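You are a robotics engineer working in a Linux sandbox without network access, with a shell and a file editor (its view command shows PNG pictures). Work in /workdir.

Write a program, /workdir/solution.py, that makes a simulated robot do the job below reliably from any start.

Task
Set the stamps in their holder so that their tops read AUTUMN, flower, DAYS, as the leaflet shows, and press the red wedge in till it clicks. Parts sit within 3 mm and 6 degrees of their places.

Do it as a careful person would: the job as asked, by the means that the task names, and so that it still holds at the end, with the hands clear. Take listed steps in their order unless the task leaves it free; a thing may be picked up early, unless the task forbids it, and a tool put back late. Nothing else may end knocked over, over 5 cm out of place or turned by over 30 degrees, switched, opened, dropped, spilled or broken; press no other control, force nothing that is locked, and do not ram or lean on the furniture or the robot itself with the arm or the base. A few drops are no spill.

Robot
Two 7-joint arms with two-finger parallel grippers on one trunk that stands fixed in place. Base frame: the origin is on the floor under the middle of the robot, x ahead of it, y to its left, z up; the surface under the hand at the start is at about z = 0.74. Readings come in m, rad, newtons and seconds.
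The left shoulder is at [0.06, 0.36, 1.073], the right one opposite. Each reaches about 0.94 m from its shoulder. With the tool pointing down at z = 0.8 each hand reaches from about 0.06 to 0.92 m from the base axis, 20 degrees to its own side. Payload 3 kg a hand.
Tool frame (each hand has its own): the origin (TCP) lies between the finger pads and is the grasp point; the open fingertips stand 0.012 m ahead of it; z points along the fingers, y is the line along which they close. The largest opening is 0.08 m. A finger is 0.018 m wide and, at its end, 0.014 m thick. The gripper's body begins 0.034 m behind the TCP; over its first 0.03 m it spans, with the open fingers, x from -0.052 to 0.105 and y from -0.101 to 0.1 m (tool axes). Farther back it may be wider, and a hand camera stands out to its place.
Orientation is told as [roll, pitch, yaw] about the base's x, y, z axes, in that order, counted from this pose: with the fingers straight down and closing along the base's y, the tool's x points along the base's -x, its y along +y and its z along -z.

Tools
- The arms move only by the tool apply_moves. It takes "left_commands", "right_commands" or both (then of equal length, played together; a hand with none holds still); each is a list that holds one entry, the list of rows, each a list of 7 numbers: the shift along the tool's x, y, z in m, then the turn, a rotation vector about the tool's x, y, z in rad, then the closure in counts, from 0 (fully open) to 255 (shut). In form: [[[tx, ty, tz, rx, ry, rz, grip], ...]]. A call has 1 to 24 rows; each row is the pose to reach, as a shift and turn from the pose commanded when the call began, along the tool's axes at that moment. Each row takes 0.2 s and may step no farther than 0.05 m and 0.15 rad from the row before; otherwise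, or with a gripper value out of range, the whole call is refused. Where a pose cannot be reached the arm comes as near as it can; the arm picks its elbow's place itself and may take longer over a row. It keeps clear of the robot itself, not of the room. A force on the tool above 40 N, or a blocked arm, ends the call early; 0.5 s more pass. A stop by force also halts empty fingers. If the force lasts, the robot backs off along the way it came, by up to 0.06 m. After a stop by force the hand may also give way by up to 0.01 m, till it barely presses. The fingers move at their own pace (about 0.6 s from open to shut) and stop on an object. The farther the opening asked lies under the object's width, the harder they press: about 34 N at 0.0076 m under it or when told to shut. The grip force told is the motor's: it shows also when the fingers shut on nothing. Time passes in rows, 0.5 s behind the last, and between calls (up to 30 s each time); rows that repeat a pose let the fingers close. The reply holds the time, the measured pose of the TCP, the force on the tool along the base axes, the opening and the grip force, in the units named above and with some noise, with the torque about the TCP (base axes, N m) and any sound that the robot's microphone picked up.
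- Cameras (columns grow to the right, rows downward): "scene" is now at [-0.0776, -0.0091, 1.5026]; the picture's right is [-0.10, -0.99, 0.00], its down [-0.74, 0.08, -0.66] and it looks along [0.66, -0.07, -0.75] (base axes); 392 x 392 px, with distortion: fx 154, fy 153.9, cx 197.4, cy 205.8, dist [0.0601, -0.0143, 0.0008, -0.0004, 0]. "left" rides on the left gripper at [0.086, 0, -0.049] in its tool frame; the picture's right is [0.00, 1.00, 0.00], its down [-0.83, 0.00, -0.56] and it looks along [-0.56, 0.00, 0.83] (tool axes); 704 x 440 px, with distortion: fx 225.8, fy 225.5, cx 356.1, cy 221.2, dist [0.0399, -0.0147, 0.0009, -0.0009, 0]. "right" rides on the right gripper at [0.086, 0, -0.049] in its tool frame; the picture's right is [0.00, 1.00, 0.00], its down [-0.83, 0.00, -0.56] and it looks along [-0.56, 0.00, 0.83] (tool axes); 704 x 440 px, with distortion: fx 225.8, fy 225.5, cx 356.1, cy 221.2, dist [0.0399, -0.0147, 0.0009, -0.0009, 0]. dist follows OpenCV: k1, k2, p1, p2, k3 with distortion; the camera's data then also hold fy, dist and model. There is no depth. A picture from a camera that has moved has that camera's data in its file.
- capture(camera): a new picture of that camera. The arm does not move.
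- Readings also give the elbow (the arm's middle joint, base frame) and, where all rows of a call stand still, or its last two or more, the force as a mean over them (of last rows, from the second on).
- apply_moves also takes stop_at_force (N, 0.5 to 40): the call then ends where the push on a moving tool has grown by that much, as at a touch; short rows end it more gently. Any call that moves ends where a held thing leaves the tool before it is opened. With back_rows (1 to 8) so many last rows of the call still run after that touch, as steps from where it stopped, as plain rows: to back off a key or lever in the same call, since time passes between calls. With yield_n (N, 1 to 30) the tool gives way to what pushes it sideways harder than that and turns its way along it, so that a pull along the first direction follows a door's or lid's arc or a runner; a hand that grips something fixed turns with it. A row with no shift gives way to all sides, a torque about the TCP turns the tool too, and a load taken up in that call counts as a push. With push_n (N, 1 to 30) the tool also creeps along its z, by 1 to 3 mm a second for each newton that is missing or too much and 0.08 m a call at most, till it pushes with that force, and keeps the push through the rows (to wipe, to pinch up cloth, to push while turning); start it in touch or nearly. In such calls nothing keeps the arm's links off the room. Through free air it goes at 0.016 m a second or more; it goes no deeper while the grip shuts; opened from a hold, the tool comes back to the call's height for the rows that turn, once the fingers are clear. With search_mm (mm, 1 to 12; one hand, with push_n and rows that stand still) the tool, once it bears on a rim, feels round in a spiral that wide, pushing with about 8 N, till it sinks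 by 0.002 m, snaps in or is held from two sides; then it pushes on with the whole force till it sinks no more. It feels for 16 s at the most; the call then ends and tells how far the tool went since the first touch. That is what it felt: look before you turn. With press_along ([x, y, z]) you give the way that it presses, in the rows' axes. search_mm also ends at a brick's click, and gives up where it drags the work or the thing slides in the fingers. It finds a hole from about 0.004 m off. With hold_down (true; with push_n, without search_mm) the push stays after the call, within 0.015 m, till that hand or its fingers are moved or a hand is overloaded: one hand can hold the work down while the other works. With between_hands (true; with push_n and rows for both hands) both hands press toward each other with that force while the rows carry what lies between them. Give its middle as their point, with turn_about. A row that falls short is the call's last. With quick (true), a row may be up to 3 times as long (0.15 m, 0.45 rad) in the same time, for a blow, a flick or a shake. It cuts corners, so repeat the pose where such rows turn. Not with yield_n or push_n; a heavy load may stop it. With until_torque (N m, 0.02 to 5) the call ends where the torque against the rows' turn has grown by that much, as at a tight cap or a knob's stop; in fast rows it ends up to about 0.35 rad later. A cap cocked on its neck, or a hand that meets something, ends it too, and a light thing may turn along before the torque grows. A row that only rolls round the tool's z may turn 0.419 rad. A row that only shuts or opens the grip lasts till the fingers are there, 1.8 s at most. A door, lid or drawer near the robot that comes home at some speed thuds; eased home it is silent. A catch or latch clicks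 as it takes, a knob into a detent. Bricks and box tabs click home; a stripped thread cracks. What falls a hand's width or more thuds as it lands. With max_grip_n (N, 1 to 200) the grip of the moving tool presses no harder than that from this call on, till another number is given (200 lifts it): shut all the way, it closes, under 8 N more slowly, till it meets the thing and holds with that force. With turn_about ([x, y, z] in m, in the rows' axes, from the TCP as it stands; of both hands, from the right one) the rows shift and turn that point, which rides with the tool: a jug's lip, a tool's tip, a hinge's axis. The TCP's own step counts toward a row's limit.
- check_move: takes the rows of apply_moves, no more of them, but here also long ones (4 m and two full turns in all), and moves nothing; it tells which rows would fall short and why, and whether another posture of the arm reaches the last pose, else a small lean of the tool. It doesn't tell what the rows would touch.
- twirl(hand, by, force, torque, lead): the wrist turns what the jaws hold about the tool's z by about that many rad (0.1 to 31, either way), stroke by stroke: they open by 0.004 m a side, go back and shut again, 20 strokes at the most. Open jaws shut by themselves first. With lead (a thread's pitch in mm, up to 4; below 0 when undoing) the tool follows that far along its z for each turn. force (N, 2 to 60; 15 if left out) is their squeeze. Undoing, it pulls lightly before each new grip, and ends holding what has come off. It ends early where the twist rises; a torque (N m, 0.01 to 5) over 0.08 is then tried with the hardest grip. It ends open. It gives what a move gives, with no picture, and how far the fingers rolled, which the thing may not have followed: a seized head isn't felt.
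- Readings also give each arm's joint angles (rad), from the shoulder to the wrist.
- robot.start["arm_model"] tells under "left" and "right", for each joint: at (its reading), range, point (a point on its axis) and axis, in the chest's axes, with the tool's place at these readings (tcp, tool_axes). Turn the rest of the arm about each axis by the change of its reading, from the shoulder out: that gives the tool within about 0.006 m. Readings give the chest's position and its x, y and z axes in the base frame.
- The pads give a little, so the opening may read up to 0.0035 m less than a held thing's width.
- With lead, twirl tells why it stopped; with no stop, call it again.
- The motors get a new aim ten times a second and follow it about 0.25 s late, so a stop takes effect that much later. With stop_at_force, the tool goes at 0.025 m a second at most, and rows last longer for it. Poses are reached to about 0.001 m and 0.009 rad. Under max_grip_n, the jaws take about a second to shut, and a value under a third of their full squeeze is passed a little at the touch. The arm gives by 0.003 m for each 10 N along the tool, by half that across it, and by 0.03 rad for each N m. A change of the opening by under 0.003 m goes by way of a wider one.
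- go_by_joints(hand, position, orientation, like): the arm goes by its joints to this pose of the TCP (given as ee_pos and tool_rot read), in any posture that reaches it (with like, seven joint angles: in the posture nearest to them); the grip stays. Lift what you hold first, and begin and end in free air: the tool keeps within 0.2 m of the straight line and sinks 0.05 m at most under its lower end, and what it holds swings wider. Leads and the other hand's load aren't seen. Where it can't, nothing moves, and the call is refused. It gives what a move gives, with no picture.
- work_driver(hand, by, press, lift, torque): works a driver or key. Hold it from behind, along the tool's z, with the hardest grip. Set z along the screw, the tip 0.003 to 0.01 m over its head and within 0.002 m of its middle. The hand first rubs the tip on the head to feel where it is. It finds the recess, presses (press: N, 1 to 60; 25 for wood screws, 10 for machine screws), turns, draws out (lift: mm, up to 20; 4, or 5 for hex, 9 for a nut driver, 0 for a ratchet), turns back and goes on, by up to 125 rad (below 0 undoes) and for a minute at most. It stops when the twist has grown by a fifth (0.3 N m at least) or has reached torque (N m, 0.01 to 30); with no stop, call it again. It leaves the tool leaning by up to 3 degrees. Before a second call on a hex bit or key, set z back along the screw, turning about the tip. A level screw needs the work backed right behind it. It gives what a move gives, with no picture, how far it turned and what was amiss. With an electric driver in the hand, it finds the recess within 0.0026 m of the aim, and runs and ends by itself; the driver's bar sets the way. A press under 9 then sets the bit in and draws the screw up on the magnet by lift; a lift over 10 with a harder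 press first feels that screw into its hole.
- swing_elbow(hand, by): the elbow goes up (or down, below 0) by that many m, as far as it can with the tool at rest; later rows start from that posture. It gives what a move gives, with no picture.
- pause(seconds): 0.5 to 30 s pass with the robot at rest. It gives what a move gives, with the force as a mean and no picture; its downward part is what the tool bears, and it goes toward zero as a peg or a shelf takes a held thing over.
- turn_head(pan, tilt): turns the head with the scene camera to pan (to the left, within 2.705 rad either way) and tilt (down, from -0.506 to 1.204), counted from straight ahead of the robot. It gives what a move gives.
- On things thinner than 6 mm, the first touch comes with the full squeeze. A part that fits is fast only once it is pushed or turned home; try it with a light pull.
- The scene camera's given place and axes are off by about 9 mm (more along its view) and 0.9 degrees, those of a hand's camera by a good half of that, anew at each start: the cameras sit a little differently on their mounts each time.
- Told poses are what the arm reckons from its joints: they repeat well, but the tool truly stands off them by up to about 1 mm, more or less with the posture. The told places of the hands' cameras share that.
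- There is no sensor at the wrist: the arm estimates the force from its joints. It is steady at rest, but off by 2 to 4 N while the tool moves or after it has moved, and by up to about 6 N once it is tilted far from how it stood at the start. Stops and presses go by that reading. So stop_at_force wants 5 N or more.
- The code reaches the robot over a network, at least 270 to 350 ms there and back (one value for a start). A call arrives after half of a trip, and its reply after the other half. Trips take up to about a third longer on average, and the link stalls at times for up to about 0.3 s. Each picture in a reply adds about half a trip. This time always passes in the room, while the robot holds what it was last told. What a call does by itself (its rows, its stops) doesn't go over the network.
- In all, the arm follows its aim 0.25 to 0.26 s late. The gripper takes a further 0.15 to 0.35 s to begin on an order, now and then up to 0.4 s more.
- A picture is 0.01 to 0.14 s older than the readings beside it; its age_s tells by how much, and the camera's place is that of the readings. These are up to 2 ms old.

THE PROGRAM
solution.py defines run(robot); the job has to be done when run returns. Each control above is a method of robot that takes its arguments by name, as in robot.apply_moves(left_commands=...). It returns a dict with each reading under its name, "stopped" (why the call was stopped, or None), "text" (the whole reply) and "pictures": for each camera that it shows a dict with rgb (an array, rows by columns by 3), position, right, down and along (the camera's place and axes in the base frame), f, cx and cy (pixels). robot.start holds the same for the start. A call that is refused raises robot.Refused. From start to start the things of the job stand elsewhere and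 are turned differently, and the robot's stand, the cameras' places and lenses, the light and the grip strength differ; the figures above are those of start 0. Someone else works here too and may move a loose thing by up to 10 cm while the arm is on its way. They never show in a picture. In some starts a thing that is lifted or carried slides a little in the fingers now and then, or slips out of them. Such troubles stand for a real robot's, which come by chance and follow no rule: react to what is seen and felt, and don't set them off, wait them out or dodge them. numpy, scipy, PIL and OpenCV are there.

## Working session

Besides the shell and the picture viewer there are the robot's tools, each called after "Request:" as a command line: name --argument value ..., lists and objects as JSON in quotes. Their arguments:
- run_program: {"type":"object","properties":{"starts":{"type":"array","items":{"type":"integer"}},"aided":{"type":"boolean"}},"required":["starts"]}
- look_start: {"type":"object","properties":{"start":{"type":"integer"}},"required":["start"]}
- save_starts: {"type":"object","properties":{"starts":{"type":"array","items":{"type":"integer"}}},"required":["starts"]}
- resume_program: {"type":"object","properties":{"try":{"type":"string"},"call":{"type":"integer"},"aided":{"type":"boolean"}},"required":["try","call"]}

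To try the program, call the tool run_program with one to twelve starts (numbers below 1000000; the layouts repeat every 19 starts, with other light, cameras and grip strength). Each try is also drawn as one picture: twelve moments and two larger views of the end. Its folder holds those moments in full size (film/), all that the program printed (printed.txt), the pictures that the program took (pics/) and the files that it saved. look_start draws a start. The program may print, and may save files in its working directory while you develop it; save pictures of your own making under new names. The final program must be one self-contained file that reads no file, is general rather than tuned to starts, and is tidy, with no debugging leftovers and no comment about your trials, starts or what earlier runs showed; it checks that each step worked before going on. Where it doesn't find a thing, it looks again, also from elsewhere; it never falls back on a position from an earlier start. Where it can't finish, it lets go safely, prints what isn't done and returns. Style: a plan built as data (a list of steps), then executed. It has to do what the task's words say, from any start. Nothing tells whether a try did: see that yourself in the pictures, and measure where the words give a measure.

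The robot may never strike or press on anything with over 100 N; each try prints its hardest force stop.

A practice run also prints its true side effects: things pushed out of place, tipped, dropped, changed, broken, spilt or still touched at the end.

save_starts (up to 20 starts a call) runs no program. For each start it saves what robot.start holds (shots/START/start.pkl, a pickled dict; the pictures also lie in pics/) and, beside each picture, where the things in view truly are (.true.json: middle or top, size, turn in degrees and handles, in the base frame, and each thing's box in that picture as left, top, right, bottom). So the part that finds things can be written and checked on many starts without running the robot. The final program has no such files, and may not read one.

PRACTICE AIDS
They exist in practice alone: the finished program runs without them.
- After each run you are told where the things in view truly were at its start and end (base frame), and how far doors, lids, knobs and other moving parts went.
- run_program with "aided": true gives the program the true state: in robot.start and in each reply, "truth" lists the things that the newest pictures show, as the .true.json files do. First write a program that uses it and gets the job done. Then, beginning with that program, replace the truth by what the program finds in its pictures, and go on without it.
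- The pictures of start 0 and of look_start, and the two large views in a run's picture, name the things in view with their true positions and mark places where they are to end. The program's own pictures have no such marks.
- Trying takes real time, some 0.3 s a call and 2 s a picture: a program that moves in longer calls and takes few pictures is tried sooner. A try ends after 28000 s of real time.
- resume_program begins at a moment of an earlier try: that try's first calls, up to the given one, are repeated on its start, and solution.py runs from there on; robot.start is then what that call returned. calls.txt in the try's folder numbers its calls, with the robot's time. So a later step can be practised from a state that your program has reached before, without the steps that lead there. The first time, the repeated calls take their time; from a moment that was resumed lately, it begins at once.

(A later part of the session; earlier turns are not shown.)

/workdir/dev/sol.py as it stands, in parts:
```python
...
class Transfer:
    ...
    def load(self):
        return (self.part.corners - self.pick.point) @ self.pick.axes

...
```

Request:
run_program --starts '[136,137,138,139,140,141]'

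```text
start 136: the program ran to its end; ended at 812 s after 458 calls; force stops 0; side effects: none; picture: runs/039_start136/film.png
truly, at the start (base frame, m): letter a stamp middle [0.574, 0.178, 0.776], turned 38.0 degrees; letter a stamp middle [0.69, -0.006, 0.776], turned -52.0 degrees; letter d stamp middle [0.854, 0.014, 0.776], turned 86.0 degrees; letter m stamp middle [0.513, 0.048, 0.751], turned -80.0 degrees; letter n stamp middle [0.669, -0.06, 0.776], turned 43.0 degrees; letter s stamp middle [0.782, -0.257, 0.776], turned -178.0 degrees; letter t stamp middle [0.61, -0.208, 0.776], turned -154.0 degrees; letter u stamp middle [0.591, -0.106, 0.776], turned 80.0 degrees; letter u stamp middle [0.751, -0.372, 0.749], turned 145.0 degrees; letter y stamp middle [0.537, -0.019, 0.758], turned 90.0 degrees; flower stamp middle [0.723, 0.045, 0.776], turned -69.0 degrees; locking wedge middle [0.766, -0.306, 0.776], turned -148.0 degrees; letter r stamp middle [0.74, -0.12, 0.776], turned -81.0 degrees; letter o stamp middle [0.63, 0.18, 0.776], turned -104.0 degrees; letter e stamp middle [0.685, 0.29, 0.776], turned -98.0 degrees; stamp project board middle [0.73, 0.03, 0.755], turned -90.0 degrees
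truly, at the end (base frame, m): letter a stamp middle [0.806, -0.018, 0.78], turned -90.0 degrees; letter a stamp middle [0.805, 0.126, 0.78], turned -90.0 degrees; letter d stamp middle [0.805, 0.0, 0.78], turned -90.0 degrees; letter m stamp middle [0.805, 0.054, 0.78], turned -90.0 degrees; letter n stamp middle [0.805, 0.036, 0.78], turned 90.0 degrees; letter s stamp middle [0.806, -0.054, 0.78], turned -90.0 degrees; letter t stamp middle [0.805, 0.09, 0.78], turned -90.0 degrees; letter u stamp middle [0.805, 0.108, 0.78], turned -90.0 degrees; letter u stamp middle [0.805, 0.072, 0.78], turned -90.0 degrees; letter y stamp middle [0.806, -0.036, 0.78], turned -90.0 degrees; flower stamp middle [0.805, 0.018, 0.78], turned -90.0 degrees; locking wedge middle [0.805, -0.069, 0.783], turned -89.0 degrees
The stamps are set and the wedge has clicked.

start 137: the program ran to its end; ended at 657 s after 367 calls; force stops 0; side effects: none; picture: runs/039_start137/film.png
truly, at the start (base frame, m): letter a stamp middle [0.629, 0.072, 0.776], turned -73.0 degrees; letter a stamp middle [0.553, -0.055, 0.776], turned 31.0 degrees; letter d stamp middle [0.706, 0.147, 0.776], turned -38.0 degrees; letter m stamp middle [0.757, 0.23, 0.776], turned -60.0 degrees; letter n stamp middle [0.745, -0.141, 0.776], turned -159.0 degrees; letter s stamp middle [0.821, -0.03, 0.776], turned 24.0 degrees; letter t stamp middle [0.816, -0.157, 0.776], turned -139.0 degrees; letter u stamp middle [0.841, -0.101, 0.776], turned -72.0 degrees; letter u stamp middle [0.6, -0.25, 0.776], turned -42.0 degrees; letter y stamp middle [0.582, -0.312, 0.776], turned -14.0 degrees; flower stamp middle [0.631, 0.196, 0.776], turned 48.0 degrees; locking wedge middle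 [0.803, -0.222, 0.776], turned 158.0 degrees; letter o stamp middle [0.58, 0.18, 0.776], turned -104.0 degrees; letter e stamp middle [0.635, 0.29, 0.776], turned -98.0 degrees; letter r stamp middle [0.69, -0.12, 0.776], turned -81.0 degrees; stamp project board middle [0.68, 0.03, 0.755], turned -90.0 degrees
truly, at the end (base frame, m): letter a stamp middle [0.755, 0.126, 0.78], turned -90.0 degrees; letter a stamp middle [0.756, -0.018, 0.78], turned -90.0 degrees; letter d stamp middle [0.756, 0.0, 0.78], turned -90.0 degrees; letter m stamp middle [0.755, 0.054, 0.78], turned -90.0 degrees; letter n stamp middle [0.755, 0.036, 0.78], turned -90.0 degrees; letter s stamp middle [0.756, -0.054, 0.78], turned -90.0 degrees; letter t stamp middle [0.755, 0.09, 0.78], turned -90.0 degrees; letter u stamp middle [0.756, 0.108, 0.78], turned -90.0 degrees; letter u stamp middle [0.755, 0.072, 0.78], turned -90.0 degrees; letter y stamp middle [0.756, -0.036, 0.78], turned -90.0 degrees; flower stamp middle [0.756, 0.018, 0.78], turned 90.0 degrees; locking wedge middle [0.755, -0.07, 0.783], turned -90.0 degrees; cloth middle [0.674, 0.533, 0.746], its own corners [[0.536, 0.635, 0.743], [0.535, 0.428, 0.745], [0.825, 0.453, 0.741], [0.812, 0.591, 0.741]], 59% lying open; letter e stamp middle [0.635, 0.29, 0.776], turned -98.0 degrees
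The stamps are set and the wedge has clicked.

start 138: the program ran to its end; ended at 669 s after 384 calls; force stops 0; side effects: none; picture: runs/039_start138/film.png
truly, at the start (base frame, m): letter a stamp middle [0.754, -0.145, 0.776], turned -133.0 degrees; letter a stamp middle [0.66, -0.133, 0.776], turned 62.0 degrees; letter d stamp middle [0.573, -0.162, 0.776], turned -61.0 degrees; letter m stamp middle [0.757, 0.139, 0.776], turned 86.0 degrees; letter n stamp middle [0.692, -0.06, 0.776], turned -15.0 degrees; letter s stamp middle [0.673, -0.324, 0.776], turned -119.0 degrees; letter t stamp middle [0.736, -0.028, 0.776], turned -139.0 degrees; letter u stamp middle [0.567, -0.301, 0.776], turned -60.0 degrees; letter u stamp middle [0.798, -0.231, 0.776], turned 139.0 degrees; letter y stamp middle [0.676, -0.389, 0.776], turned 63.0 degrees; flower stamp middle [0.85, -0.036, 0.776], turned 111.0 degrees; locking wedge middle [0.878, -0.111, 0.776], turned -164.0 degrees; letter o stamp middle [0.63, 0.08, 0.776], turned -104.0 degrees; letter e stamp middle [0.685, 0.19, 0.776], turned -98.0 degrees; letter r stamp middle [0.74, -0.22, 0.776], turned -81.0 degrees; stamp project board middle [0.73, -0.07, 0.755], turned -90.0 degrees
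truly, at the end (base frame, m): letter a stamp middle [0.804, 0.026, 0.78], turned -90.0 degrees; letter a stamp middle [0.804, -0.118, 0.78], turned -90.0 degrees; letter d stamp middle [0.805, -0.1, 0.78], turned -90.0 degrees; letter m stamp middle [0.805, -0.046, 0.78], turned -90.0 degrees; letter n stamp middle [0.805, -0.064, 0.78], turned -90.0 degrees; letter s stamp middle [0.804, -0.154, 0.78], turned -90.0 degrees; letter t stamp middle [0.805, -0.01, 0.78], turned -90.0 degrees; letter u stamp middle [0.805, -0.028, 0.78], turned -90.0 degrees; letter u stamp middle [0.804, 0.008, 0.78], turned -90.0 degrees; letter y stamp middle [0.804, -0.136, 0.78], turned -90.0 degrees; flower stamp middle [0.805, -0.082, 0.78], turned 90.0 degrees; locking wedge middle [0.805, -0.17, 0.783], turned -91.0 degrees
The stamps are set and the wedge has clicked.

start 139: the program ran to its end; ended at 792 s after 446 calls; force stops 0; side effects: none; picture: runs/039_start139/film.png
truly, at the start (base frame, m): letter a stamp middle [0.614, 0.076, 0.776], turned -47.0 degrees; letter a stamp middle [0.547, 0.316, 0.776], turned 158.0 degrees; letter d stamp middle [0.801, -0.037, 0.776], turned -154.0 degrees; letter m stamp middle [0.537, 0.146, 0.776], turned 150.0 degrees; letter n stamp middle [0.552, 0.069, 0.776], turned 171.0 degrees; letter s stamp middle [0.46, 0.069, 0.749], turned -120.0 degrees; letter t stamp middle [0.524, -0.112, 0.776], turned -6.0 degrees; letter u stamp middle [0.759, -0.231, 0.776], turned -66.0 degrees; letter u stamp middle [0.826, 0.105, 0.776], turned 172.0 degrees; letter y stamp middle [0.815, -0.101, 0.776], turned 38.0 degrees; flower stamp middle [0.696, -0.21, 0.776], turned -143.0 degrees; locking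 wedge middle [0.634, -0.075, 0.776], turned 45.0 degrees; letter o stamp middle [0.58, 0.23, 0.776], turned -104.0 degrees; letter e stamp middle [0.635, 0.34, 0.776], turned -98.0 degrees; letter r stamp middle [0.69, -0.07, 0.776], turned -81.0 degrees; stamp project board middle [0.68, 0.08, 0.755], turned -90.0 degrees
truly, at the end (base frame, m): letter a stamp middle [0.754, 0.177, 0.78], turned -90.0 degrees; letter a stamp middle [0.755, 0.033, 0.78], turned -90.0 degrees; letter d stamp middle [0.754, 0.051, 0.78], turned -90.0 degrees; letter m stamp middle [0.754, 0.105, 0.78], turned -90.0 degrees; letter n stamp middle [0.754, 0.087, 0.78], turned 90.0 degrees; letter s stamp middle [0.754, -0.003, 0.78], turned -90.0 degrees; letter t stamp middle [0.754, 0.141, 0.78], turned -90.0 degrees; letter u stamp middle [0.754, 0.123, 0.78], turned -90.0 degrees; letter u stamp middle [0.754, 0.159, 0.78], turned -90.0 degrees; letter y stamp middle [0.755, 0.015, 0.78], turned -90.0 degrees; flower stamp middle [0.754, 0.069, 0.78], turned 90.0 degrees; locking wedge middle [0.755, -0.019, 0.783], turned 90.0 degrees; letter e stamp middle [0.635, 0.34, 0.776], turned -98.0 degrees; letter o stamp middle [0.58, 0.23, 0.776], turned -104.0 degrees; cloth middle [0.674, 0.583, 0.746], its own corners [[0.536, 0.686, 0.743], [0.535, 0.478, 0.745], [0.825, 0.503, 0.741], [0.811, 0.642, 0.741]], 59% lying open
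The stamps are set and the wedge has clicked.

start 140: the program ran to its end; ended at 797 s after 468 calls; force stops 0; side effects: none; picture: runs/039_start140/film.png
truly, at the start (base frame, m): letter a stamp middle [0.714, 0.4, 0.776], turned 130.0 degrees; letter a stamp middle [0.473, 0.121, 0.749], turned 35.0 degrees; letter d stamp middle [0.736, 0.258, 0.776], turned 145.0 degrees; letter m stamp middle [0.797, 0.076, 0.776], turned -176.0 degrees; letter n stamp middle [0.597, 0.379, 0.776], turned 43.0 degrees; letter s stamp middle [0.684, 0.162, 0.776], turned 97.0 degrees; letter t stamp middle [0.486, -0.026, 0.758], turned -135.0 degrees; letter u stamp middle [0.567, 0.168, 0.776], turned 100.0 degrees; letter u stamp middle [0.609, 0.107, 0.776], turned 145.0 degrees; letter y stamp middle [0.653, 0.064, 0.776], turned 61.0 degrees; flower stamp middle [0.603, 0.153, 0.776], turned -170.0 degrees; locking wedge middle [0.557, -0.291, 0.746], turned -88.0 degrees; letter r stamp middle [0.69, -0.07, 0.776], turned -81.0 degrees; letter o stamp middle [0.58, 0.23, 0.776], turned -104.0 degrees; letter e stamp middle [0.635, 0.34, 0.776], turned -98.0 degrees; stamp project board middle [0.68, 0.08, 0.755], turned -90.0 degrees
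truly, at the end (base frame, m): letter a stamp middle [0.756, 0.176, 0.78], turned -90.0 degrees; letter a stamp middle [0.756, 0.032, 0.78], turned -90.0 degrees; letter d stamp middle [0.755, 0.05, 0.78], turned -90.0 degrees; letter m stamp middle [0.755, 0.104, 0.78], turned -90.0 degrees; letter n stamp middle [0.755, 0.086, 0.78], turned 90.0 degrees; letter s stamp middle [0.755, -0.004, 0.78], turned -90.0 degrees; letter t stamp middle [0.755, 0.14, 0.78], turned -90.0 degrees; letter u stamp middle [0.755, 0.122, 0.78], turned -90.0 degrees; letter u stamp middle [0.755, 0.158, 0.78], turned -90.0 degrees; letter y stamp middle [0.755, 0.014, 0.78], turned -90.0 degrees; flower stamp middle [0.755, 0.068, 0.78], turned -90.0 degrees; locking wedge middle [0.755, -0.02, 0.783], turned 90.0 degrees; letter e stamp middle [0.635, 0.34, 0.776], turned -98.0 degrees; letter o stamp middle [0.58, 0.23, 0.776], turned -104.0 degrees; cloth middle [0.674, 0.583, 0.746], its own corners [[0.536, 0.686, 0.743], [0.535, 0.478, 0.745], [0.825, 0.503, 0.741], [0.811, 0.642, 0.741]], 59% lying open
The stamps are set and the wedge has clicked.

start 141: the program ran to its end; ended at 736 s after 429 calls; force stops 0; side effects: none; picture: runs/039_start141/film.png
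truly, at the start (base frame, m): letter a stamp middle [0.784, 0.186, 0.776], turned 96.0 degrees; letter a stamp middle [0.637, 0.273, 0.776], turned -93.0 degrees; letter d stamp middle [0.624, -0.077, 0.776], turned 107.0 degrees; letter m stamp middle [0.539, 0.014, 0.776], turned 67.0 degrees; letter n stamp middle [0.559, -0.088, 0.776], turned 91.0 degrees; letter s stamp middle [0.8, -0.22, 0.776], turned 168.0 degrees; letter t stamp middle [0.573, -0.029, 0.776], turned -141.0 degrees; letter u stamp middle [0.69, -0.356, 0.776], turned 96.0 degrees; letter u stamp middle [0.583, -0.323, 0.776], turned -178.0 degrees; letter y stamp middle [0.768, -0.26, 0.776], turned 131.0 degrees; flower stamp middle [0.639, -0.343, 0.776], turned 49.0 degrees; locking wedge middle [0.824, -0.087, 0.776], turned 101.0 degrees; letter o stamp middle [0.58, 0.13, 0.776], turned -104.0 degrees; letter r stamp middle [0.69, -0.17, 0.776], turned -81.0 degrees; letter e stamp middle [0.635, 0.24, 0.776], turned -98.0 degrees; stamp project board middle [0.68, -0.02, 0.755], turned -90.0 degrees
truly, at the end (base frame, m): letter a stamp middle [0.755, 0.078, 0.78], turned -90.0 degrees; letter a stamp middle [0.755, -0.066, 0.78], turned -90.0 degrees; letter d stamp middle [0.755, -0.048, 0.78], turned -90.0 degrees; letter m stamp middle [0.755, 0.006, 0.78], turned -90.0 degrees; letter n stamp middle [0.755, -0.012, 0.78], turned 90.0 degrees; letter s stamp middle [0.756, -0.102, 0.78], turned -90.0 degrees; letter t stamp middle [0.756, 0.042, 0.78], turned -90.0 degrees; letter u stamp middle [0.755, 0.024, 0.78], turned -90.0 degrees; letter u stamp middle [0.756, 0.06, 0.78], turned -90.0 degrees; letter y stamp middle [0.756, -0.084, 0.78], turned -90.0 degrees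; flower stamp middle [0.756, -0.03, 0.78], turned 90.0 degrees; locking wedge middle [0.756, -0.119, 0.783], turned -89.0 degrees; cloth middle [0.674, 0.483, 0.746], its own corners [[0.536, 0.586, 0.743], [0.535, 0.378, 0.745], [0.825, 0.403, 0.741], [0.811, 0.542, 0.741]], 59% lying open; letter e stamp middle [0.635, 0.24, 0.776], turned -98.0 degrees
The stamps are set and the wedge has clicked.
```

```bash
cd /workdir && ls runs/039_start141/ && ls runs/039_start141/pics | tail -14 && tail -40 runs/039_start141/calls.txt | cut -c1-160; ls dev v | head -100 | tr '\n' ' '
```

```text
calls.txt
film
film.png
pics
printed.txt
solution.py
446_right.json
446_right.png
450_right.json
450_right.png
454_left.json
454_left.png
456_left.json
456_left.png
458_left.json
458_left.png
464_right.json
464_right.png
472_right.json
472_right.png
390 654.2 s apply_moves
391 659.1 s apply_moves
392 660.7 s apply_moves
393 661.1 s capture
394 662.1 s check_move
395 662.4 s check_move
396 663.4 s apply_moves
397 667.8 s apply_moves
398 669.2 s apply_moves
399 673.7 s apply_moves
400 674.0 s capture
401 679.0 s apply_moves
402 680.6 s apply_moves
403 682.1 s apply_moves
404 682.4 s capture
405 687.0 s apply_moves
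406 691.6 s apply_moves
407 691.9 s capture
408 696.0 s apply_moves
409 696.3 s capture
410 699.7 s apply_moves
411 700.0 s capture
412 706.5 s apply_moves
413 706.9 s check_move
414 707.2 s check_move
415 708.6 s apply_moves
416 712.9 s apply_moves
417 713.3 s capture
418 714.0 s check_move
419 714.3 s check_move
420 715.4 s apply_moves
421 718.6 s apply_moves
422 720.0 s apply_moves
423 723.2 s apply_moves
424 723.5 s capture
425 724.8 s apply_moves
426 728.6 s apply_moves
427 730.4 s apply_moves
428 731.7 s apply_moves
429 735.7 s apply_moves
dev: W.pkl base.py base2.py cals.pkl cock.py collect.py crop.py det.pkl drops.py ed.py final_v1.py final_v2.py final_v3.py final_v4a.py keep.py l.sh latch.py m.sh mean.pkl mk.py mont.py mp.py rp.py s.sh sol.py sol_old.py src_v1 src_v2 src_v3 src_v4a t1.py t2.py t3.py t4.py t5.py t6.py t7.py t8.py t9.py truths.py u1.py u2.py u3.py u4.py u5.py u6.py u7.py u8.py vis0.py vis1.py w1.py w2.py w3.py w4.py w5.py w6.py w7.py w8.py w9.py wedgeoff.py wrap.py x1.py x2.py y1.py y2.py y3.py y4.py y5.py y6.py z0.py z1.py z2.py z3.py z4.py z5.py z6.py z7.py z8.py zz1.png zz1.py zz2.png zz2.py zz3.py zz4.py zz5.py zz6.py zz7.py zz8.py zz9.png  v: m1.png m2.png t1.png w2.png 
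```

```bash
cd /workdir && python3 -c "
from PIL import Image
ims=[Image.open(f'runs/039_start141/pics/{n}.png') for n in ['454_left','456_left','458_left','472_right']]
W=Image.new('RGB',(1408,880))
for i,im in enumerate(ims): W.paste(im,((i%2)*704,(i//2)*440))
W.save('v/n141.png')"
```

```text
(no output)
```

View /workdir/v/n141.png

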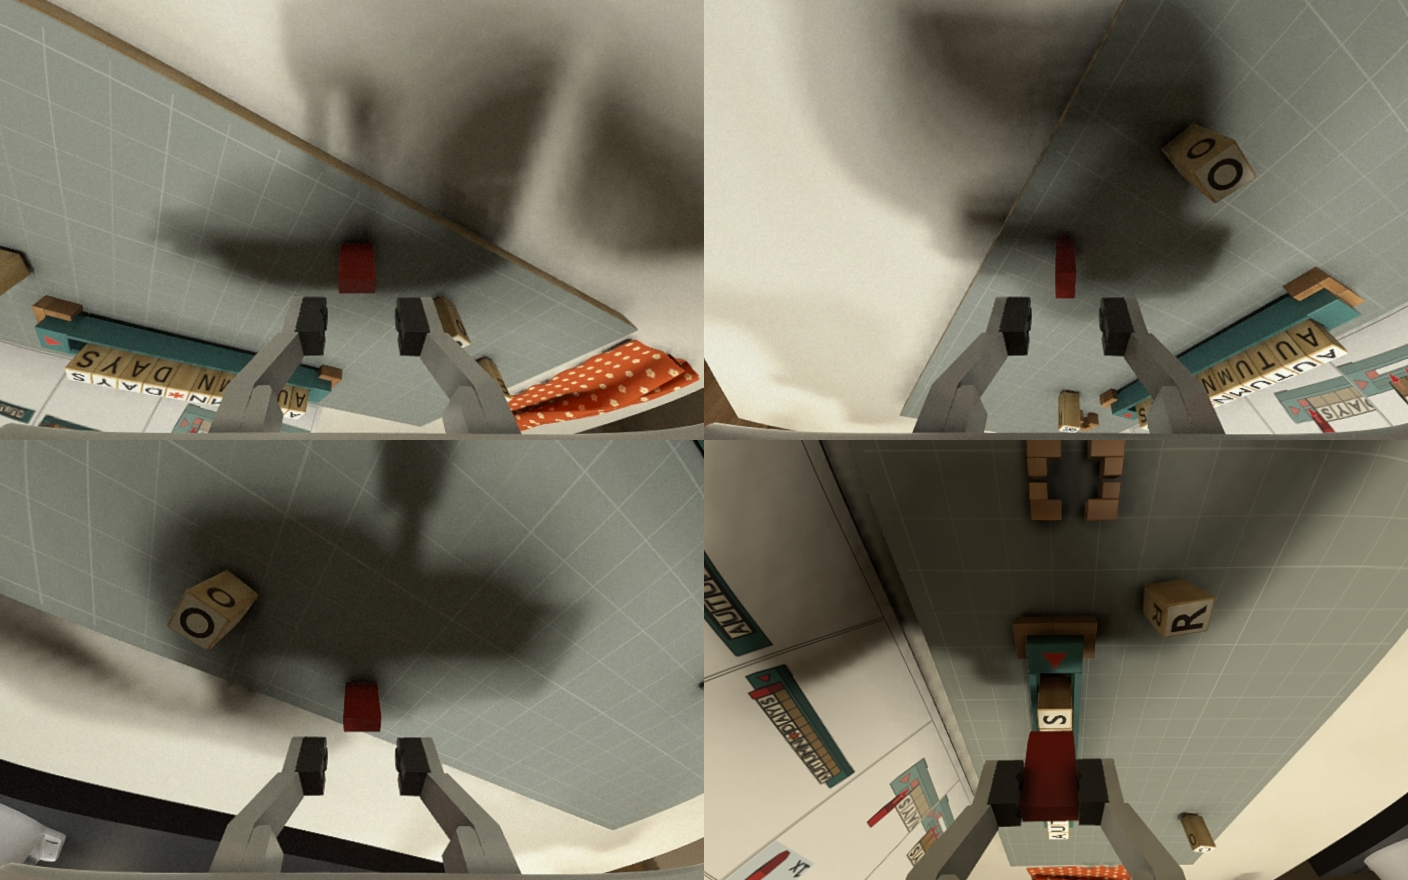

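```bash
cd /workdir && cat src/b_vision.py | sed -n 1,215p
```

```text
# ------------------------------------------------------------------ pictures

class Camera:
    """A pinhole with distortion. `mount` corrects its told place and axes: a shift and a turn."""

    def __init__(self, picture, mount):
        axes = np.column_stack([picture["right"], picture["down"], picture["along"]])
        self.position = picture["position"] + axes @ mount[:3]
        self.axes = axes @ Rotation.from_rotvec(mount[3:]).as_matrix()
        self.focal = np.array([picture["f"], picture.get("fy", picture["f"])])
        self.middle = np.array([picture["cx"], picture["cy"]])
        self.dist = [float(term) for term in picture.get("dist", np.zeros(5))]

    def project(self, points):
        x, y, depth = self.axes.T @ (points - self.position).reshape(-1, 3).T
        x, y = (x, y) / np.maximum(depth, 1e-4)
        r2 = np.minimum(x * x + y * y, 4.0)
        k1, k2, p1, p2, k3 = self.dist
        gain = 1 + r2 * (k1 + r2 * (k2 + r2 * k3))
        gain += 2 * (p2 * x + p1 * y)
        return np.stack([(x * gain + p2 * r2) * self.focal[0] + self.middle[0],
                         (y * gain + p1 * r2) * self.focal[1] + self.middle[1]], -1).reshape(*points.shape[:-1], 2)

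    def cast(self, point, z):
        """Where the line of sight through `point` is at height z."""
        sight = point - self.position
        return self.position + sight * (z - self.position[2]) / sight[2]

    def coarseness(self, points):
        """The length of a pixel on a level surface."""
        sight = self.position - points
        return (sight ** 2).sum(-1) / np.maximum(sight[..., 2], 1e-4) / self.focal[0]


class View(Camera):
    """A picture as maps of brightness and hue. `hidden` lists convex bodies that block the sight."""

    def __init__(self, picture, mount=np.zeros(6), hidden=()):
        super().__init__(picture, mount)
        rgb = np.asarray(picture["rgb"], np.float32)
        red, green, blue = cv2.split(cv2.GaussianBlur(rgb, (0, 0), 0.6) + 4)
        self.grey = rgb[..., 1].copy()
        self.warm, self.red = (red - blue) / (red + blue), (red - green) / (red + green)
        rows, columns = np.indices(self.grey.shape)
        self.clear = np.uint8(np.hypot(columns - self.middle[0], rows - self.middle[1]) < 1.6 * self.focal[0])
        self.clear = self.clear_of(hidden)
        self.warm -= np.median(self.warm[self.clear > 0])
        self.red -= np.median(self.red[self.clear > 0])

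    def clear_of(self, bodies):
        """The map of the usable pixels, less those that these convex bodies cover."""
        clear = self.clear.copy()
        for body in bodies:
            cv2.fillConvexPoly(clear, cv2.convexHull(self.project(body).astype(np.int32)), 0)
        return cv2.erode(clear, np.ones((5, 5), np.uint8), borderValue=0)

    def sample(self, image, points):
        pixels = self.project(np.atleast_2d(points)).astype(np.float32)
        return cv2.remap(image, pixels.reshape(-1, pixels.shape[-2], 2), None,
                         cv2.INTER_LINEAR).reshape(points.shape[:-1])

    def sees(self, points):
        return (self.sample(self.clear, points) > 0) & ((points - self.position) @ self.axes[:, 2] > 0)

    def shows(self, point, radius, coarsest):
        """Whether a level patch is in full view, not too slanted and sharp enough."""
        sight = self.position - point
        return (self.coarseness(point) < coarsest and sight[2] > 0.4 * np.linalg.norm(sight)
                and self.sees(point + grid((-radius, 0, radius), (-radius, 0, radius), [0])).all())


def level_grid(middle, reach, step, z):
    """A square of points at height z, as an array of rows and columns."""
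    ticks = np.arange(-reach, reach, step)
    x, y = np.meshgrid(middle[0] + ticks, middle[1] + ticks, indexing="ij")
    return np.stack([x, y, np.full_like(x, z)], -1)


# ------------------------------------------------------------------ reading the labels

READABLE, STILL_THERE = 0.905, 0.86     # correlations at which a label counts as read, and as seen again
DISCORD = 0.012                         # the score lost for each millimetre by which pictures disagree


def draw_glyph(name, u, v, blur):
    """The brightness of a label at (u, v) millimetres from its middle."""
    canvas = np.zeros((320, 320), np.uint8)
    strokes = [np.round(np.array(stroke) * 10 + 160).astype(np.int32) for stroke in GLYPHS[name]]
    cv2.polylines(canvas, strokes, False, 255, 28 if name == FLOWER else 23)
    canvas[:86] = canvas[235:] = 0
    soft = cv2.GaussianBlur(canvas.astype(np.float32), (0, 0), blur * 10)
    return 255 - cv2.remap(soft, np.float32(u * 10 + 160), np.float32(v * 10 + 160), cv2.INTER_LINEAR)


def standardise(values, shades):
    """Scales rows to unit length, after taking out their mean and the slope that a shadow gives them."""
    for shade in shades:
        values = values - (values * shade).sum(-1, keepdims=True) * shade
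    return unit(values)


class Labels:
    """Finds the labels of standing stamps by correlation with the glyphs."""

    def __init__(self):
        self.u, self.v = grid(np.linspace(-7.2, 7.2, 21), np.linspace(-9, 9, 27)).T
        self.shades = unit(np.array([np.ones_like(self.u), self.u, self.v]))
        self.glyphs = {name: np.vstack([draw_glyph(name, self.u[None], self.v[None], blur)
                                        for blur in (0.35, 0.6, 0.95)]) for name in GLYPHS}
        self.yaws = np.radians(np.arange(0, 360, 10))
        u, v = self.turned(-self.yaws, *grid(range(-11, 12), range(-11, 12)).T)
        self.masks = np.float32((abs(u) < 7.3) & (abs(v) < 9.3))
        self.mask_shades = np.float32(unit(self.masks * [np.ones_like(u), u, v]))
        bank = np.array([draw_glyph(name, u, v, 0.8) for name in GLYPHS])
        self.bank = standardise(bank * self.masks, self.mask_shades).reshape(-1, 23 * 23)

    @staticmethod
    def turned(yaws, u, v):
        cos, sin = np.cos(yaws)[:, None], np.sin(yaws)[:, None]
        return cos * u - sin * v, sin * u + cos * v

    def spot(self, view, z):
        """Likely labels in one picture, taken to be at height z: (score, point, [(name, yaw), ...])."""
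        plane = level_grid(view.position, 0.26, MM, z)
        usable = np.uint8(view.sees(plane) & (view.coarseness(plane) < 2.0 * MM))
        usable = cv2.erode(usable, np.ones((17, 17), np.uint8)) > 0
        grey = cv2.GaussianBlur(view.sample(view.grey, plane), (0, 0), 0.6) + 4
        ink = 1 - grey / cv2.morphologyEx(grey, cv2.MORPH_CLOSE, np.ones((7, 7), np.uint8))
        ink = cv2.blur(ink * (ink > 0.1), (15, 15))
        likely = usable & (ink > 0.035) & (ink > 0.7 * cv2.dilate(ink, np.ones((9, 9), np.uint8)))
        cells = np.argwhere(likely[11:-11, 11:-11])
        patches = np.lib.stride_tricks.sliding_window_view(grey, (23, 23))[tuple(cells.T)].reshape(-1, 23 * 23)
        patches = patches - patches.mean(1, keepdims=True)
        spread = patches ** 2 @ self.masks.T - sum((patches @ shade.T) ** 2 for shade in self.mask_shades)
        scores = (patches @ self.bank.T).reshape(-1, len(GLYPHS), len(self.yaws)) / np.sqrt(spread + 500)[:, None]
        best, found = scores.max((1, 2)), []
        while best.size and best.max() > 0.78:
            peak = np.argmax(best)
            apart = np.linalg.norm(cells - cells[peak], axis=1)
            guesses = [(name, self.yaws[np.argmax(row)]) for name, row in zip(GLYPHS, scores[apart < 2.5].max(0))
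                       if row.max() > best[peak] - 0.08]
            found.append((best[peak], plane[tuple(cells[peak] + 11)], guesses))
            best = np.where(apart < 13, 0, best)
        return found

    def cut(self, patch, poses):
        """The label's samples from a patch round it, for each pose: two shifts in millimetres and a yaw."""
        x, y = np.array(self.turned(poses[:, 2], self.u, self.v)) + poses.T[:2, :, None]
        return cv2.remap(patch, np.float32(y / 0.4 + 50), np.float32(x / 0.4 + 50), cv2.INTER_LINEAR)

    def match(self, view, name, top, yaws):
        """Fits a glyph in one picture, from each of these yaws: rows of two shifts, a yaw and a score."""
        plane, glyph = level_grid(top, 20 * MM, 0.4 * MM, top[2]), self.glyphs[name]
        templates, patch = standardise(glyph, self.shades), np.sqrt(view.sample(view.grey, plane) + 4)

        def score(poses):
            return (standardise(self.cut(patch, poses), self.shades) @ templates.T).max(1)

        starts = [max(zip(score(poses), poses), key=lambda start: start[0])[1]
                  for poses in (grid((0, -2, 2), (0, -2, 2), [yaw]) for yaw in yaws)]
        fits = np.array([np.hstack(climb(score, start, [0.8, 0.8, 0.06])) for start in starts])
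        grey, warm, red = (self.cut(view.sample(image, plane), fits[:1])[0]
                           for image in (view.grey, view.warm, view.red))
        paper, ink = glyph[0] > 230, glyph[0] < 50
        label_like = (warm[paper].mean() < 0.19 and grey[ink].mean() < 0.7 * grey[paper].mean()
                      and (name != FLOWER or red[ink].mean() > red[paper].mean() + 0.1))
        return fits - [0, 0, 0, 0.15 * (not label_like)]

    def fit(self, views, name, top, yaw):
        """Refines a guess at a label in the sharpest pictures that show it: (score, stamp)."""
        views = [view for view in views if view.shows(top, 0.008, 2.0 * MM)]
        views = sorted(views, key=lambda view: view.coarseness(top))[:4]
        if not views:
            return 0.0, None
        yaws = yaw + np.array({"S": [0, np.pi], FLOWER: [0, -np.pi / 3, np.pi / 3]}.get(name, [0]))
        fits = np.array([self.match(view, name, top, yaws) for view in views])
        weights = [view.coarseness(top) ** -2 for view in views]
        means = np.average(fits, 0, weights)
        means[:, 3] -= DISCORD * np.average(np.linalg.norm((fits - means)[..., :2], axis=-1), 0, weights)
        x, y, yaw, score = means[np.argmax(means[:, 3])]
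        return score, Part(name, top + [x * MM, y * MM, -HEIGHT / 2], turn(UP, yaw))

    def update(self, bench, views):
        """Brings the bench's standing stamps up to date with what the pictures show."""
        for part in [part for part in bench.row + bench.parts if part.name in GLYPHS]:
            close = [view for view in views if view.shows(part.top, 0.013, 1.3 * MM)]
            score, fitted = self.fit(close, part.name, part.top, heading(part.axes[:, 0]))
            if score > STILL_THERE and bench.has_room_for(fitted):
                part.centre, part.axes = fitted.centre, fitted.axes
            elif close:
                bench.forget(part)
        heights = HEIGHT + np.unique([TABLE_Z, BOARD_Z, LEDGE_Z, *np.array(FITTINGS)[:, 4]])
        spots = [(*spot, view) for view in views for spot in self.spot(view, BOARD_Z + HEIGHT - 0.004)]
        for _, point, guesses, view in sorted(spots, key=lambda spot: -spot[0]):
            if any(part.name in GLYPHS and part.distance(view.cast(point, part.top[2])) < 0.011
                   for part in bench.row + bench.parts):
                continue
            tops = [view.cast(point, z) for z in heights]
            fits = [self.fit(views, name, top, yaw) for top in tops
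                    if np.isclose(bench.levels(top), top[2] - HEIGHT).any() for name, yaw in guesses]
            score, stamp = max(fits, key=lambda fit: fit[0], default=(0.0, None))
            if score > READABLE and bench.has_room_for(stamp):
                bench.add(stamp)
            elif score > READABLE and all(part.room(stamp.centre) > 0.005 for part in bench.row + bench.parts):
                bench.add(replace(stamp, name=UNREAD))      # it can't be standing straight there


def calibrate(labels, bench, pictures):
    """Finds the hand cameras' mounts from where the same labels show in several pictures."""
    top, marks, sightings = BOARD_Z + HEIGHT, [], []
    for number, (hand, picture, hidden) in enumerate(pictures):
        view = View(picture, hidden=hidden)
        for _, point, guesses in labels.spot(view, top):
            score, stamp = max((labels.fit([view], name, point, yaw) for name, yaw in guesses),
```

```bash
cd /workdir && cat dev/wrap.py | head -70; cat dev/collect.py | head -50; python3 -c "
import pickle
m=pickle.load(open('dev/mean.pkl','rb'));print(type(m), {k:getattr(v,'shape',None) for k,v in m.items()} if isinstance(m,dict) else '')"; ls runs | sed 's/_.*//' | uniq -c | tr '\n' ' '; ls shots | wc -l
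```

```text
# ---- development recorder
import pickle as _pk, traceback as _tb, time as _tm
_LOG = open("log.txt", "w"); _REC = []; _S = {"n": 0, "pic": 0, "truth": None, "clock": 0}
def _r(x, k=1000, d=1): return np.round(np.array(x, float) * k, d).tolist()
def _log(*a): _LOG.write(" ".join(map(str, a)) + "\n"); _LOG.flush()
def _nm(t): return "wedge" if "wedge" in t else "flower" if "flower" in t else "holder" if "holder" in t else t[7].upper()
def _d(p):
    s = f"{p.name} {_r(p.centre)} yaw {np.degrees(heading(p.axes[:, 0])):.0f} up {p.uprightness}"
    T = [t for t in _S["truth"] or [] if t["name"].startswith(("letter", "flower", "locking", "stamp holder")) and (("holder" in t["name"]) == (p.name == HOLDER))]
    if T:
        t = min(T, key=lambda t: np.linalg.norm(t["centre"] - p.centre))
        s += f" [true {_nm(t['name'])} err {_r(p.centre - t['centre'])} yaw {t['yaw']} tilt {t['tilt']}]"
    return s
class _Rec:
    def __init__(s, r): s.r = r; s.start = r.start; s.Refused = r.Refused; _REC.append(("start", {}, s.strip(r.start)))
    def strip(s, rep):
        rep = dict(rep)
        if rep.get("truth"): _S["truth"] = rep["truth"]
        rep["pictures"] = {c: {k: v for k, v in p.items() if k != "rgb"} for c, p in (rep.get("pictures") or {}).items()}
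        return rep
    def __getattr__(s, m):
        def call(**kw):
            rep = getattr(s.r, m)(**kw); _S["n"] += 1; _S["clock"] = rep.get("clock", _S["clock"]); _REC.append((m, kw, s.strip(rep)))
            if m == "apply_moves":
                h = "left" if "left_commands" in kw else "right"; rows = kw[h + "_commands"][0]
                ex = {k: str(v)[:90] for k, v in rep.items() if v and not k.startswith(("left_", "right_", "chest", "head", "truth", "text", "pictures", "clock", "stopped in", "stops so")) and "joints allow" not in k}
                if "as was asked" in (rep["stopped"] or ""): ex["stopped"] = "touch"
                _log(f"    #{_S['n']} {rep['clock']:.0f}s {h[0]} n{len(rows)}{' F' if 'stop_at_force' in kw else ''} p{_r(rep[h+'_ee_pos'])} r{_r(rep[h+'_tool_rot'], 57.3, 0)} f{rep[h+'_ft_force']} w{rep[h+'_width']*1000:.1f} q4,7={rep[h+'_joint angles'][3]},{rep[h+'_joint angles'][6]}", ex or "")
            elif m == "capture": _S["pic"] += 1; _log(f"    #{_S['n']} pic {_S['pic']} {kw}")
            elif any("would fall short" in k for k in rep): _log(f"    #{_S['n']} CHECK", rep["text"][:200])
            return rep
        return call
def _trace(cls, name, after=None, before=None):
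    f = getattr(cls, name)
    def g(self, *a, **k):
        if before: _log(before(self, *a))
        try: out = f(self, *a, **k)
        except Mishap as e: _log("  MISHAP in", name, e); raise
        if after: _log(after(self, out, *a))
        return out
    setattr(cls, name, g)
def _t(t): return f"{t.arm.name} pick {_r(t.pick.point)} {np.degrees(t.pick.yaw):.0f}/{np.degrees(t.pick.tilt):.0f} put {_r(t.put.point)} {np.degrees(t.put.yaw):.0f}/{np.degrees(t.put.tilt):.0f} w{t.width} cost {t.cost:.1f}"
_trace(Job, "advance", before=lambda s, pl: f"ADVANCE {len(s.bench.row)} {pl().name} t={_S['clock']:.0f}")
_trace(Job, "choose", after=lambda s, t, p, pl: f"  choose {_d(p)} -> {'SLOT' if t.result is pl else 'spot'} {_t(t)}")
_trace(Job, "inspect", after=lambda s, o, p: f"  inspected {_d(p)} -> " + ("PHANTOM" if p in s.bench.phantoms else _d(s.bench.inspected[-1]) + str(_r(s.bench.inspected[-1].axes[2], 1, 2)) if s.bench.inspected else "read"))
_trace(Job, "take_stock", after=lambda s, o, v: "STOCK " + _d(s.bench.holder) + f" row {len(s.bench.row)}" + "\n" + "\n".join("   " + _d(p) for p in s.bench.parts))
_trace(Job, "insert", after=lambda s, o, *v: "  holder " + _d(s.bench.holder))
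_trace(Job, "straighten", before=lambda s, *a: "  STRAIGHTEN")
def _row_truth():
    T = _S["truth"] or []
    H = [t for t in T if t["name"] == "stamp holder"]
    if not H: return "no holder truth"
    c, a = np.array(H[0]["centre"]), np.radians(H[0]["yaw"])
    P = sorted((round(1000 * ((np.array(t["centre"]) - c)[:2] @ [np.cos(a), np.sin(a)]), 1), _nm(t["name"])) for t in T if t["name"].startswith(("letter", "flower", "locking")) and abs((np.array(t["centre"]) - c)[:2] @ [-np.sin(a), np.cos(a)]) < 0.01)
    return f"holder {H[0]['centre']} " + " ".join(f"{n}{x}" for x, n in P)
_trace(Job, "close_on", after=lambda s, o, t: "  gripped " + (_row_truth() if len(s.bench.row) == 11 else ""))
_trace(Job, "close_up_row", before=lambda s: f"CLOSE gap {(s.bench.row[-1].distance(s.bench.row[-2].centre) - .018) * 1000:.1f} " + _row_truth(), after=lambda s, o: "CLOSED " + _row_truth())
_trace(Job, "push_row", after=lambda s, o, p, d: f"  PUSHED {p.name} {o*1000:.1f} of {d*1000:.1f}")
_trace(Job, "centre_row", before=lambda s: "CENTRE", after=lambda s, o: "CENTRED " + _row_truth())
_trace(Job, "press_home", before=lambda s, *a: "  PRESS")
_trace(Job, "set_stamp", after=lambda s, o, i: f"  seated {i}: {_d(s.bench.row[i])}")
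_trace(Job, "sideways_offset", after=lambda s, o, v, p: f"    off {p.name} {o*1000:.1f}")
_trace(Job, "check_row", before=lambda s: "CHECK_ROW", after=lambda s, o: "ROW " + " ".join(f"{p.name}{_r((p.centre - s.bench.place(i).centre)[:2])}" for i, p in enumerate(s.bench.row)))
_forget = Bench.forget
def _f(s, p):
    if p in s.parts and _tb.extract_stack()[-2].name in ("update", "approach"): _log("  lost", _d(p))
    _forget(s, p)
Bench.forget = _f


# ---- practice harness: collects pictures of dropped parts
_rng = np.random.default_rng(int(_tm.time() * 1000) % 100000)
def _collect(self):
    b = self.bench; j = lambda s: _rng.uniform(-s, s)
    goals = [b.place(k).centre + b.holder.axes @ [j(.004), j(.011), 0] for k in (2, 4.6 // 1 + 1, 8, 11) for k in [int(k)]]
    goals += [s.centre + [j(.012), j(.012), 0] for s in b.spares] + [b.spot(x + j(.02), -.165 + j(.006), 0) for x in (-.1, .1)]
    for p in goals:
        for part in sorted([q for q in b.parts if q.name in ROW + [WEDGE] and q.stands and abs(q.centre[0] - b.holder.centre[0]) > .03], key=lambda q: q.distance(p) + j(.15)):
            place = Part(part.name, np.r_[p[:2], .83], b.holder.axes @ turn(UP, j(.15)))
            t = next(self.planner.to_place(part, place, b.blocks(part)), None)
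            if t and t.cost < 6 and part.distance(p) > .05:
                try:
                    self.make_way(t.arm)
                    if not self.planner.confirm(replace(t, put=t.put.at_height(.8))): continue
                    t.arm.set_opening(t.opening); self.travel(t.arm, self.planner.hover(t.pick)); self.look(t.arm)
                    t = next(self.planner.to_place(part, place, b.blocks(part))); self.pick(t)
                    self.travel(t.arm, t.put.at_height(.853))
                except Mishap as e: _log("  slipped", e); self.let_go(t.arm); break
                t.arm.set_opening(0.04); t.arm.load = np.zeros((0, 3))
                T = self.robot.capture(camera="scene")["truth"] + self.robot.capture(camera=t.arm.name)["truth"]
                T = [x for x in T if x["name"].startswith(("letter", "flower", "locking")) and _nm(x["name"]) == part.name]
                if T:
                    x = min(T, key=lambda x: np.linalg.norm(x["centre"] - p)); c = np.array(x["centre"])
                    _log("DROP", part.name, _r(p), "->", _r(c), x["yaw"], x["tilt"])
                    if not (x["tilt"] in (0, 90) and abs(c[0] - b.holder.centre[0]) > .03):
                        try: self.look_around(Part(UNREAD, c, np.eye(3)), np.arange(4) * np.pi / 2 + heading(b.holder.axes[:, 0]))
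                        except Mishap: pass
                    b.add(Part(UNREAD, c, turn([0, 1, 0], np.pi / 2))); _log("SEEN")
                break
PLAN[4:-1] = [Step("collect", _collect)]
<class 'dict'> {'A': (300, 260, 3), 'U': (300, 260, 3), 'T': (300, 260, 3), 'M': (300, 260, 3), 'N': (300, 260, 3), 'D': (300, 260, 3), 'Y': (300, 260, 3), 'S': (300, 260, 3), 'E': (300, 260, 3), 'O': (300, 260, 3), 'R': (300, 260, 3), '*': (300, 260, 3)}
      1 002       1 003       1 004       1 005       4 006       4 007       6 008       1 009       8 010      12 011       6 012      12 013       4 014       4 015       2 016       4 017       4 018       6 019      12 020       1 021       1 022       1 023       1 024       1 025       1 026       3 027       3 028      10 029       6 030       6 031       1 032       1 033       1 034       8 035       1 036       8 037       6 038       6 039 19
```

```bash
cd /workdir && python3 -c "
import pickle,numpy as np,cv2
from PIL import Image
m=pickle.load(open('dev/mean.pkl','rb'))
rows=[]
for k in 'NS*O':
    a=m[k].astype(np.float32); a=a/a.max()*255
    b=a[::-1,::-1]
    g=a.mean(2); h=b.mean(2)
    (dx,dy),r=cv2.phaseCorrelate(g[60:240,60:200].copy(),h[60:240,60:200].copy())
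    print(k,dx,dy,r)
    rows.append(np.vstack([a,b,np.clip(128+3*(a-b),0,255)]))
Image.fromarray(np.hstack(rows).astype(np.uint8)).save('v/nsym.png')"
```

```text
N 0.8738739008734342 -18.040412643474056 0.01652458589753987
S -2.1117555364780003 0.9726385332933205 0.14828389721152224
* -3.0718407377659958 -54.81335571402437 0.05282437919098654
O -3.0430450172782457 0.48785323762530197 0.25734134721167296
```

View /workdir/v/nsym.png

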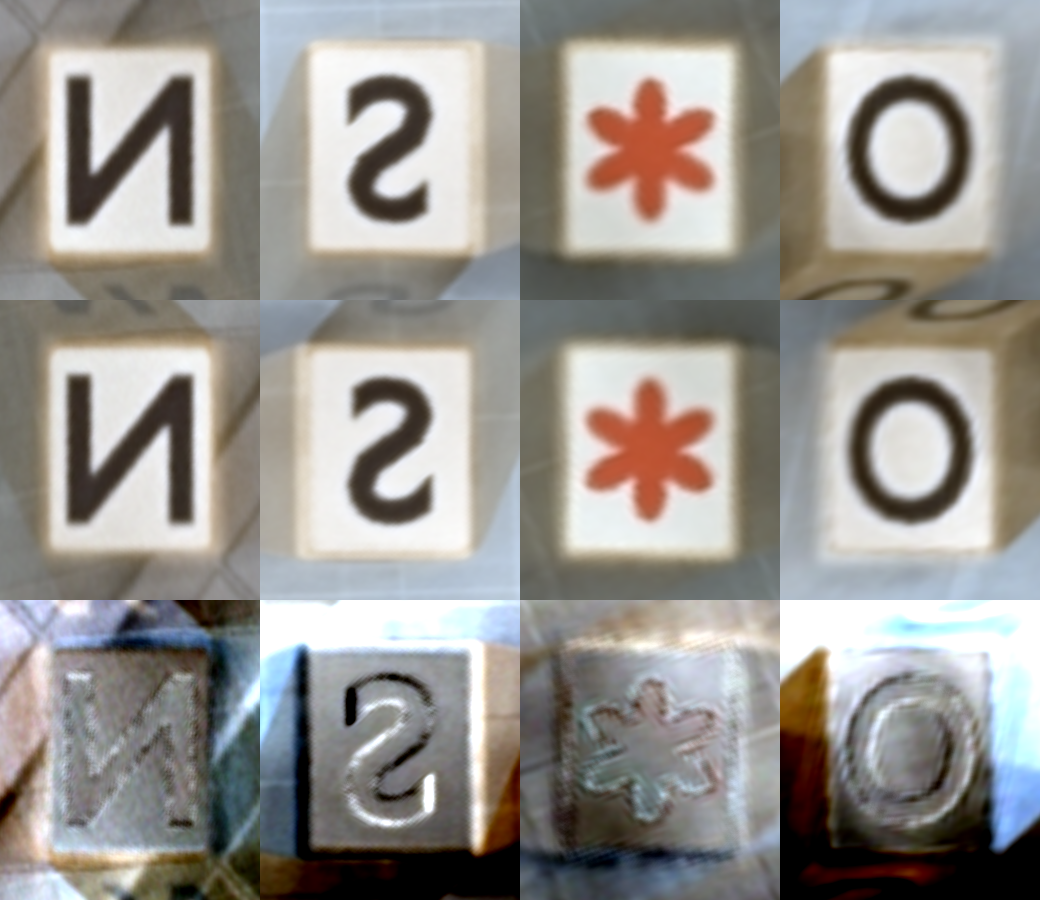

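```bash
cd /workdir && python3 -c "
from PIL import Image
import glob
W=Image.new('RGB',(1408,880))
for i,r in enumerate(['039_start137','039_start138','038_start130','038_start134']):
    fs=sorted(glob.glob(f'runs/{r}/pics/*.png'))
    W.paste(Image.open(fs[-2]),((i%2)*704,(i//2)*440))
W.save('v/n137.png')"
```

```text
(no output)
```

View /workdir/v/n137.png

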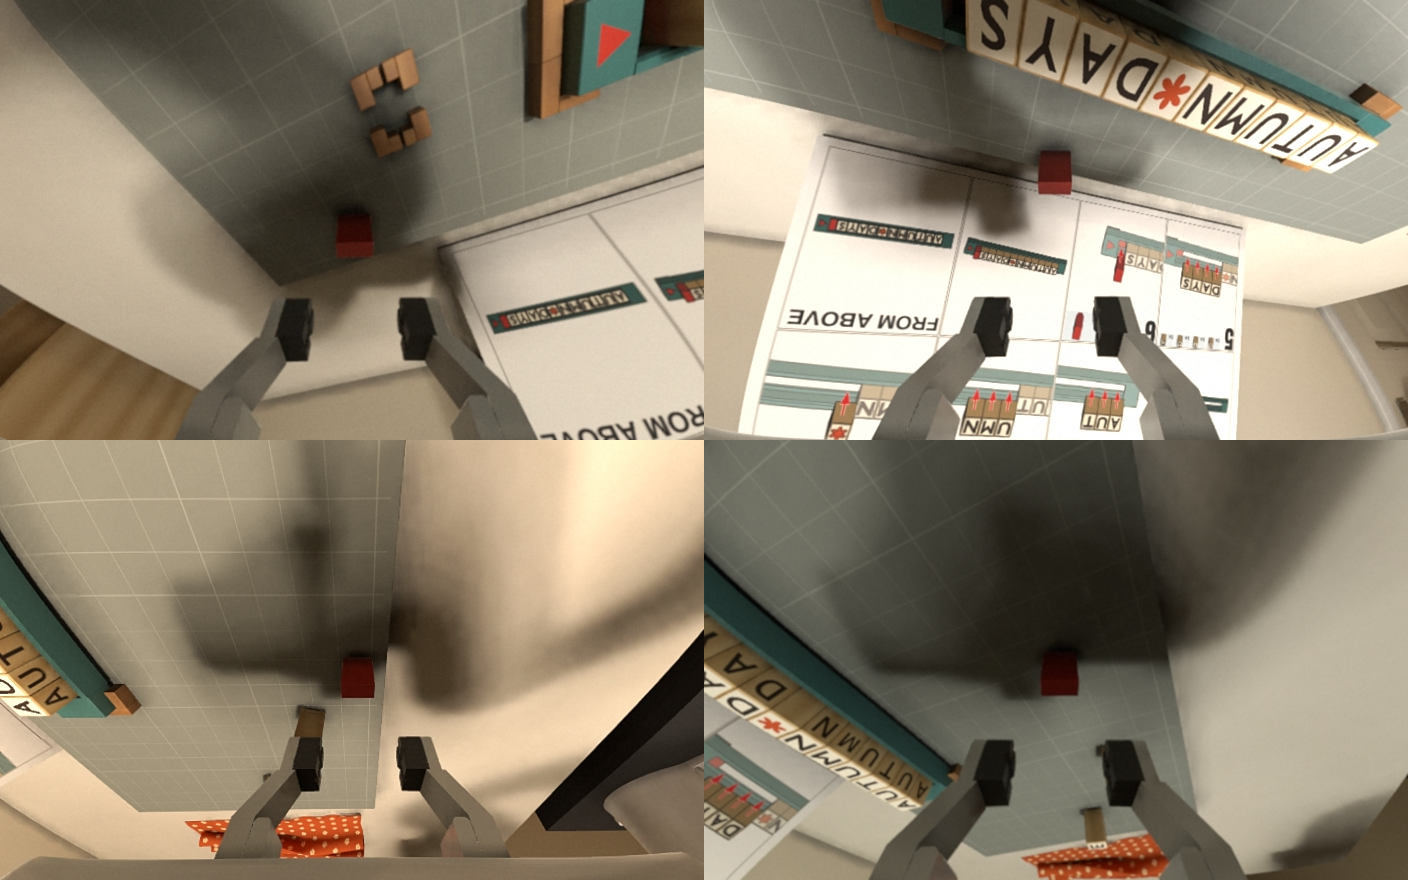

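```bash
cd /workdir && cmp solution.py dev/final_v4a.py && cmp solution.py runs/039_start141/solution.py && awk 'length>120' solution.py | wc -l; grep -nE "open\(|pickle|truth|imwrite|debug|TODO|start [0-9]|trial|earlier run" solution.py; python3 -m pyflakes solution.py 2>&1 | head; grep -n "print(" solution.py | cut -c1-150; sed -n 215,429p src/b_vision.py | grep -nE '#|"""' | cut -c1-170
```

```text
0
python3.13: No module named pyflakes
1624:            print(f"Trying again: {mishap}")
1683:                print(f"Trying again: {mishap}")
1748:            print(f"Trying again: the {stamp.name} isn't seen straight in its place")
1801:            print(f"Stopped: {trouble}. Not done: {'; '.join(left.title for left in PLAN[number:])}.")
1806:    print("The stamps are set and the wedge has clicked.")
28:# ------------------------------------------------------------------ finding things by their outline
31:    """Rates poses of a convex body by the step in hue across its outline in the pictures."""
64:        """Shifts and turns the part on its surface, searching `slack` around: (score, fitted part)."""
79:        """The part as it rests on that surface with only an edge, which runs along its present y."""
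92:        """Shifts and turns the part every way, whatever it rests on: (score, fitted part)."""
104:    """The corners of a block that narrows to the size `foot` over the last `taper` of its height."""
115:    """The long teal holder, roughly, from pictures of the whole table; None if none shows it."""
133:    """Tries every shift of the holder along one of its axes, at each yaw: (score, holder at the best)."""
141:    """The holder in the hand cameras' pictures, by its outline and its red mark: (score, holder)."""
159:    """The wedge, or a stamp that shows no label, near `point`, however it rests: (score, part)."""
177:    """Refits a block with its foot at the right end: the wedge's taper or a stamp's red rubber."""
186:        # Rubber is red all over; the flower's label only in places.
192:    """Adds to the bench the wedge, or the stamps that show no label, found by their colour."""
```

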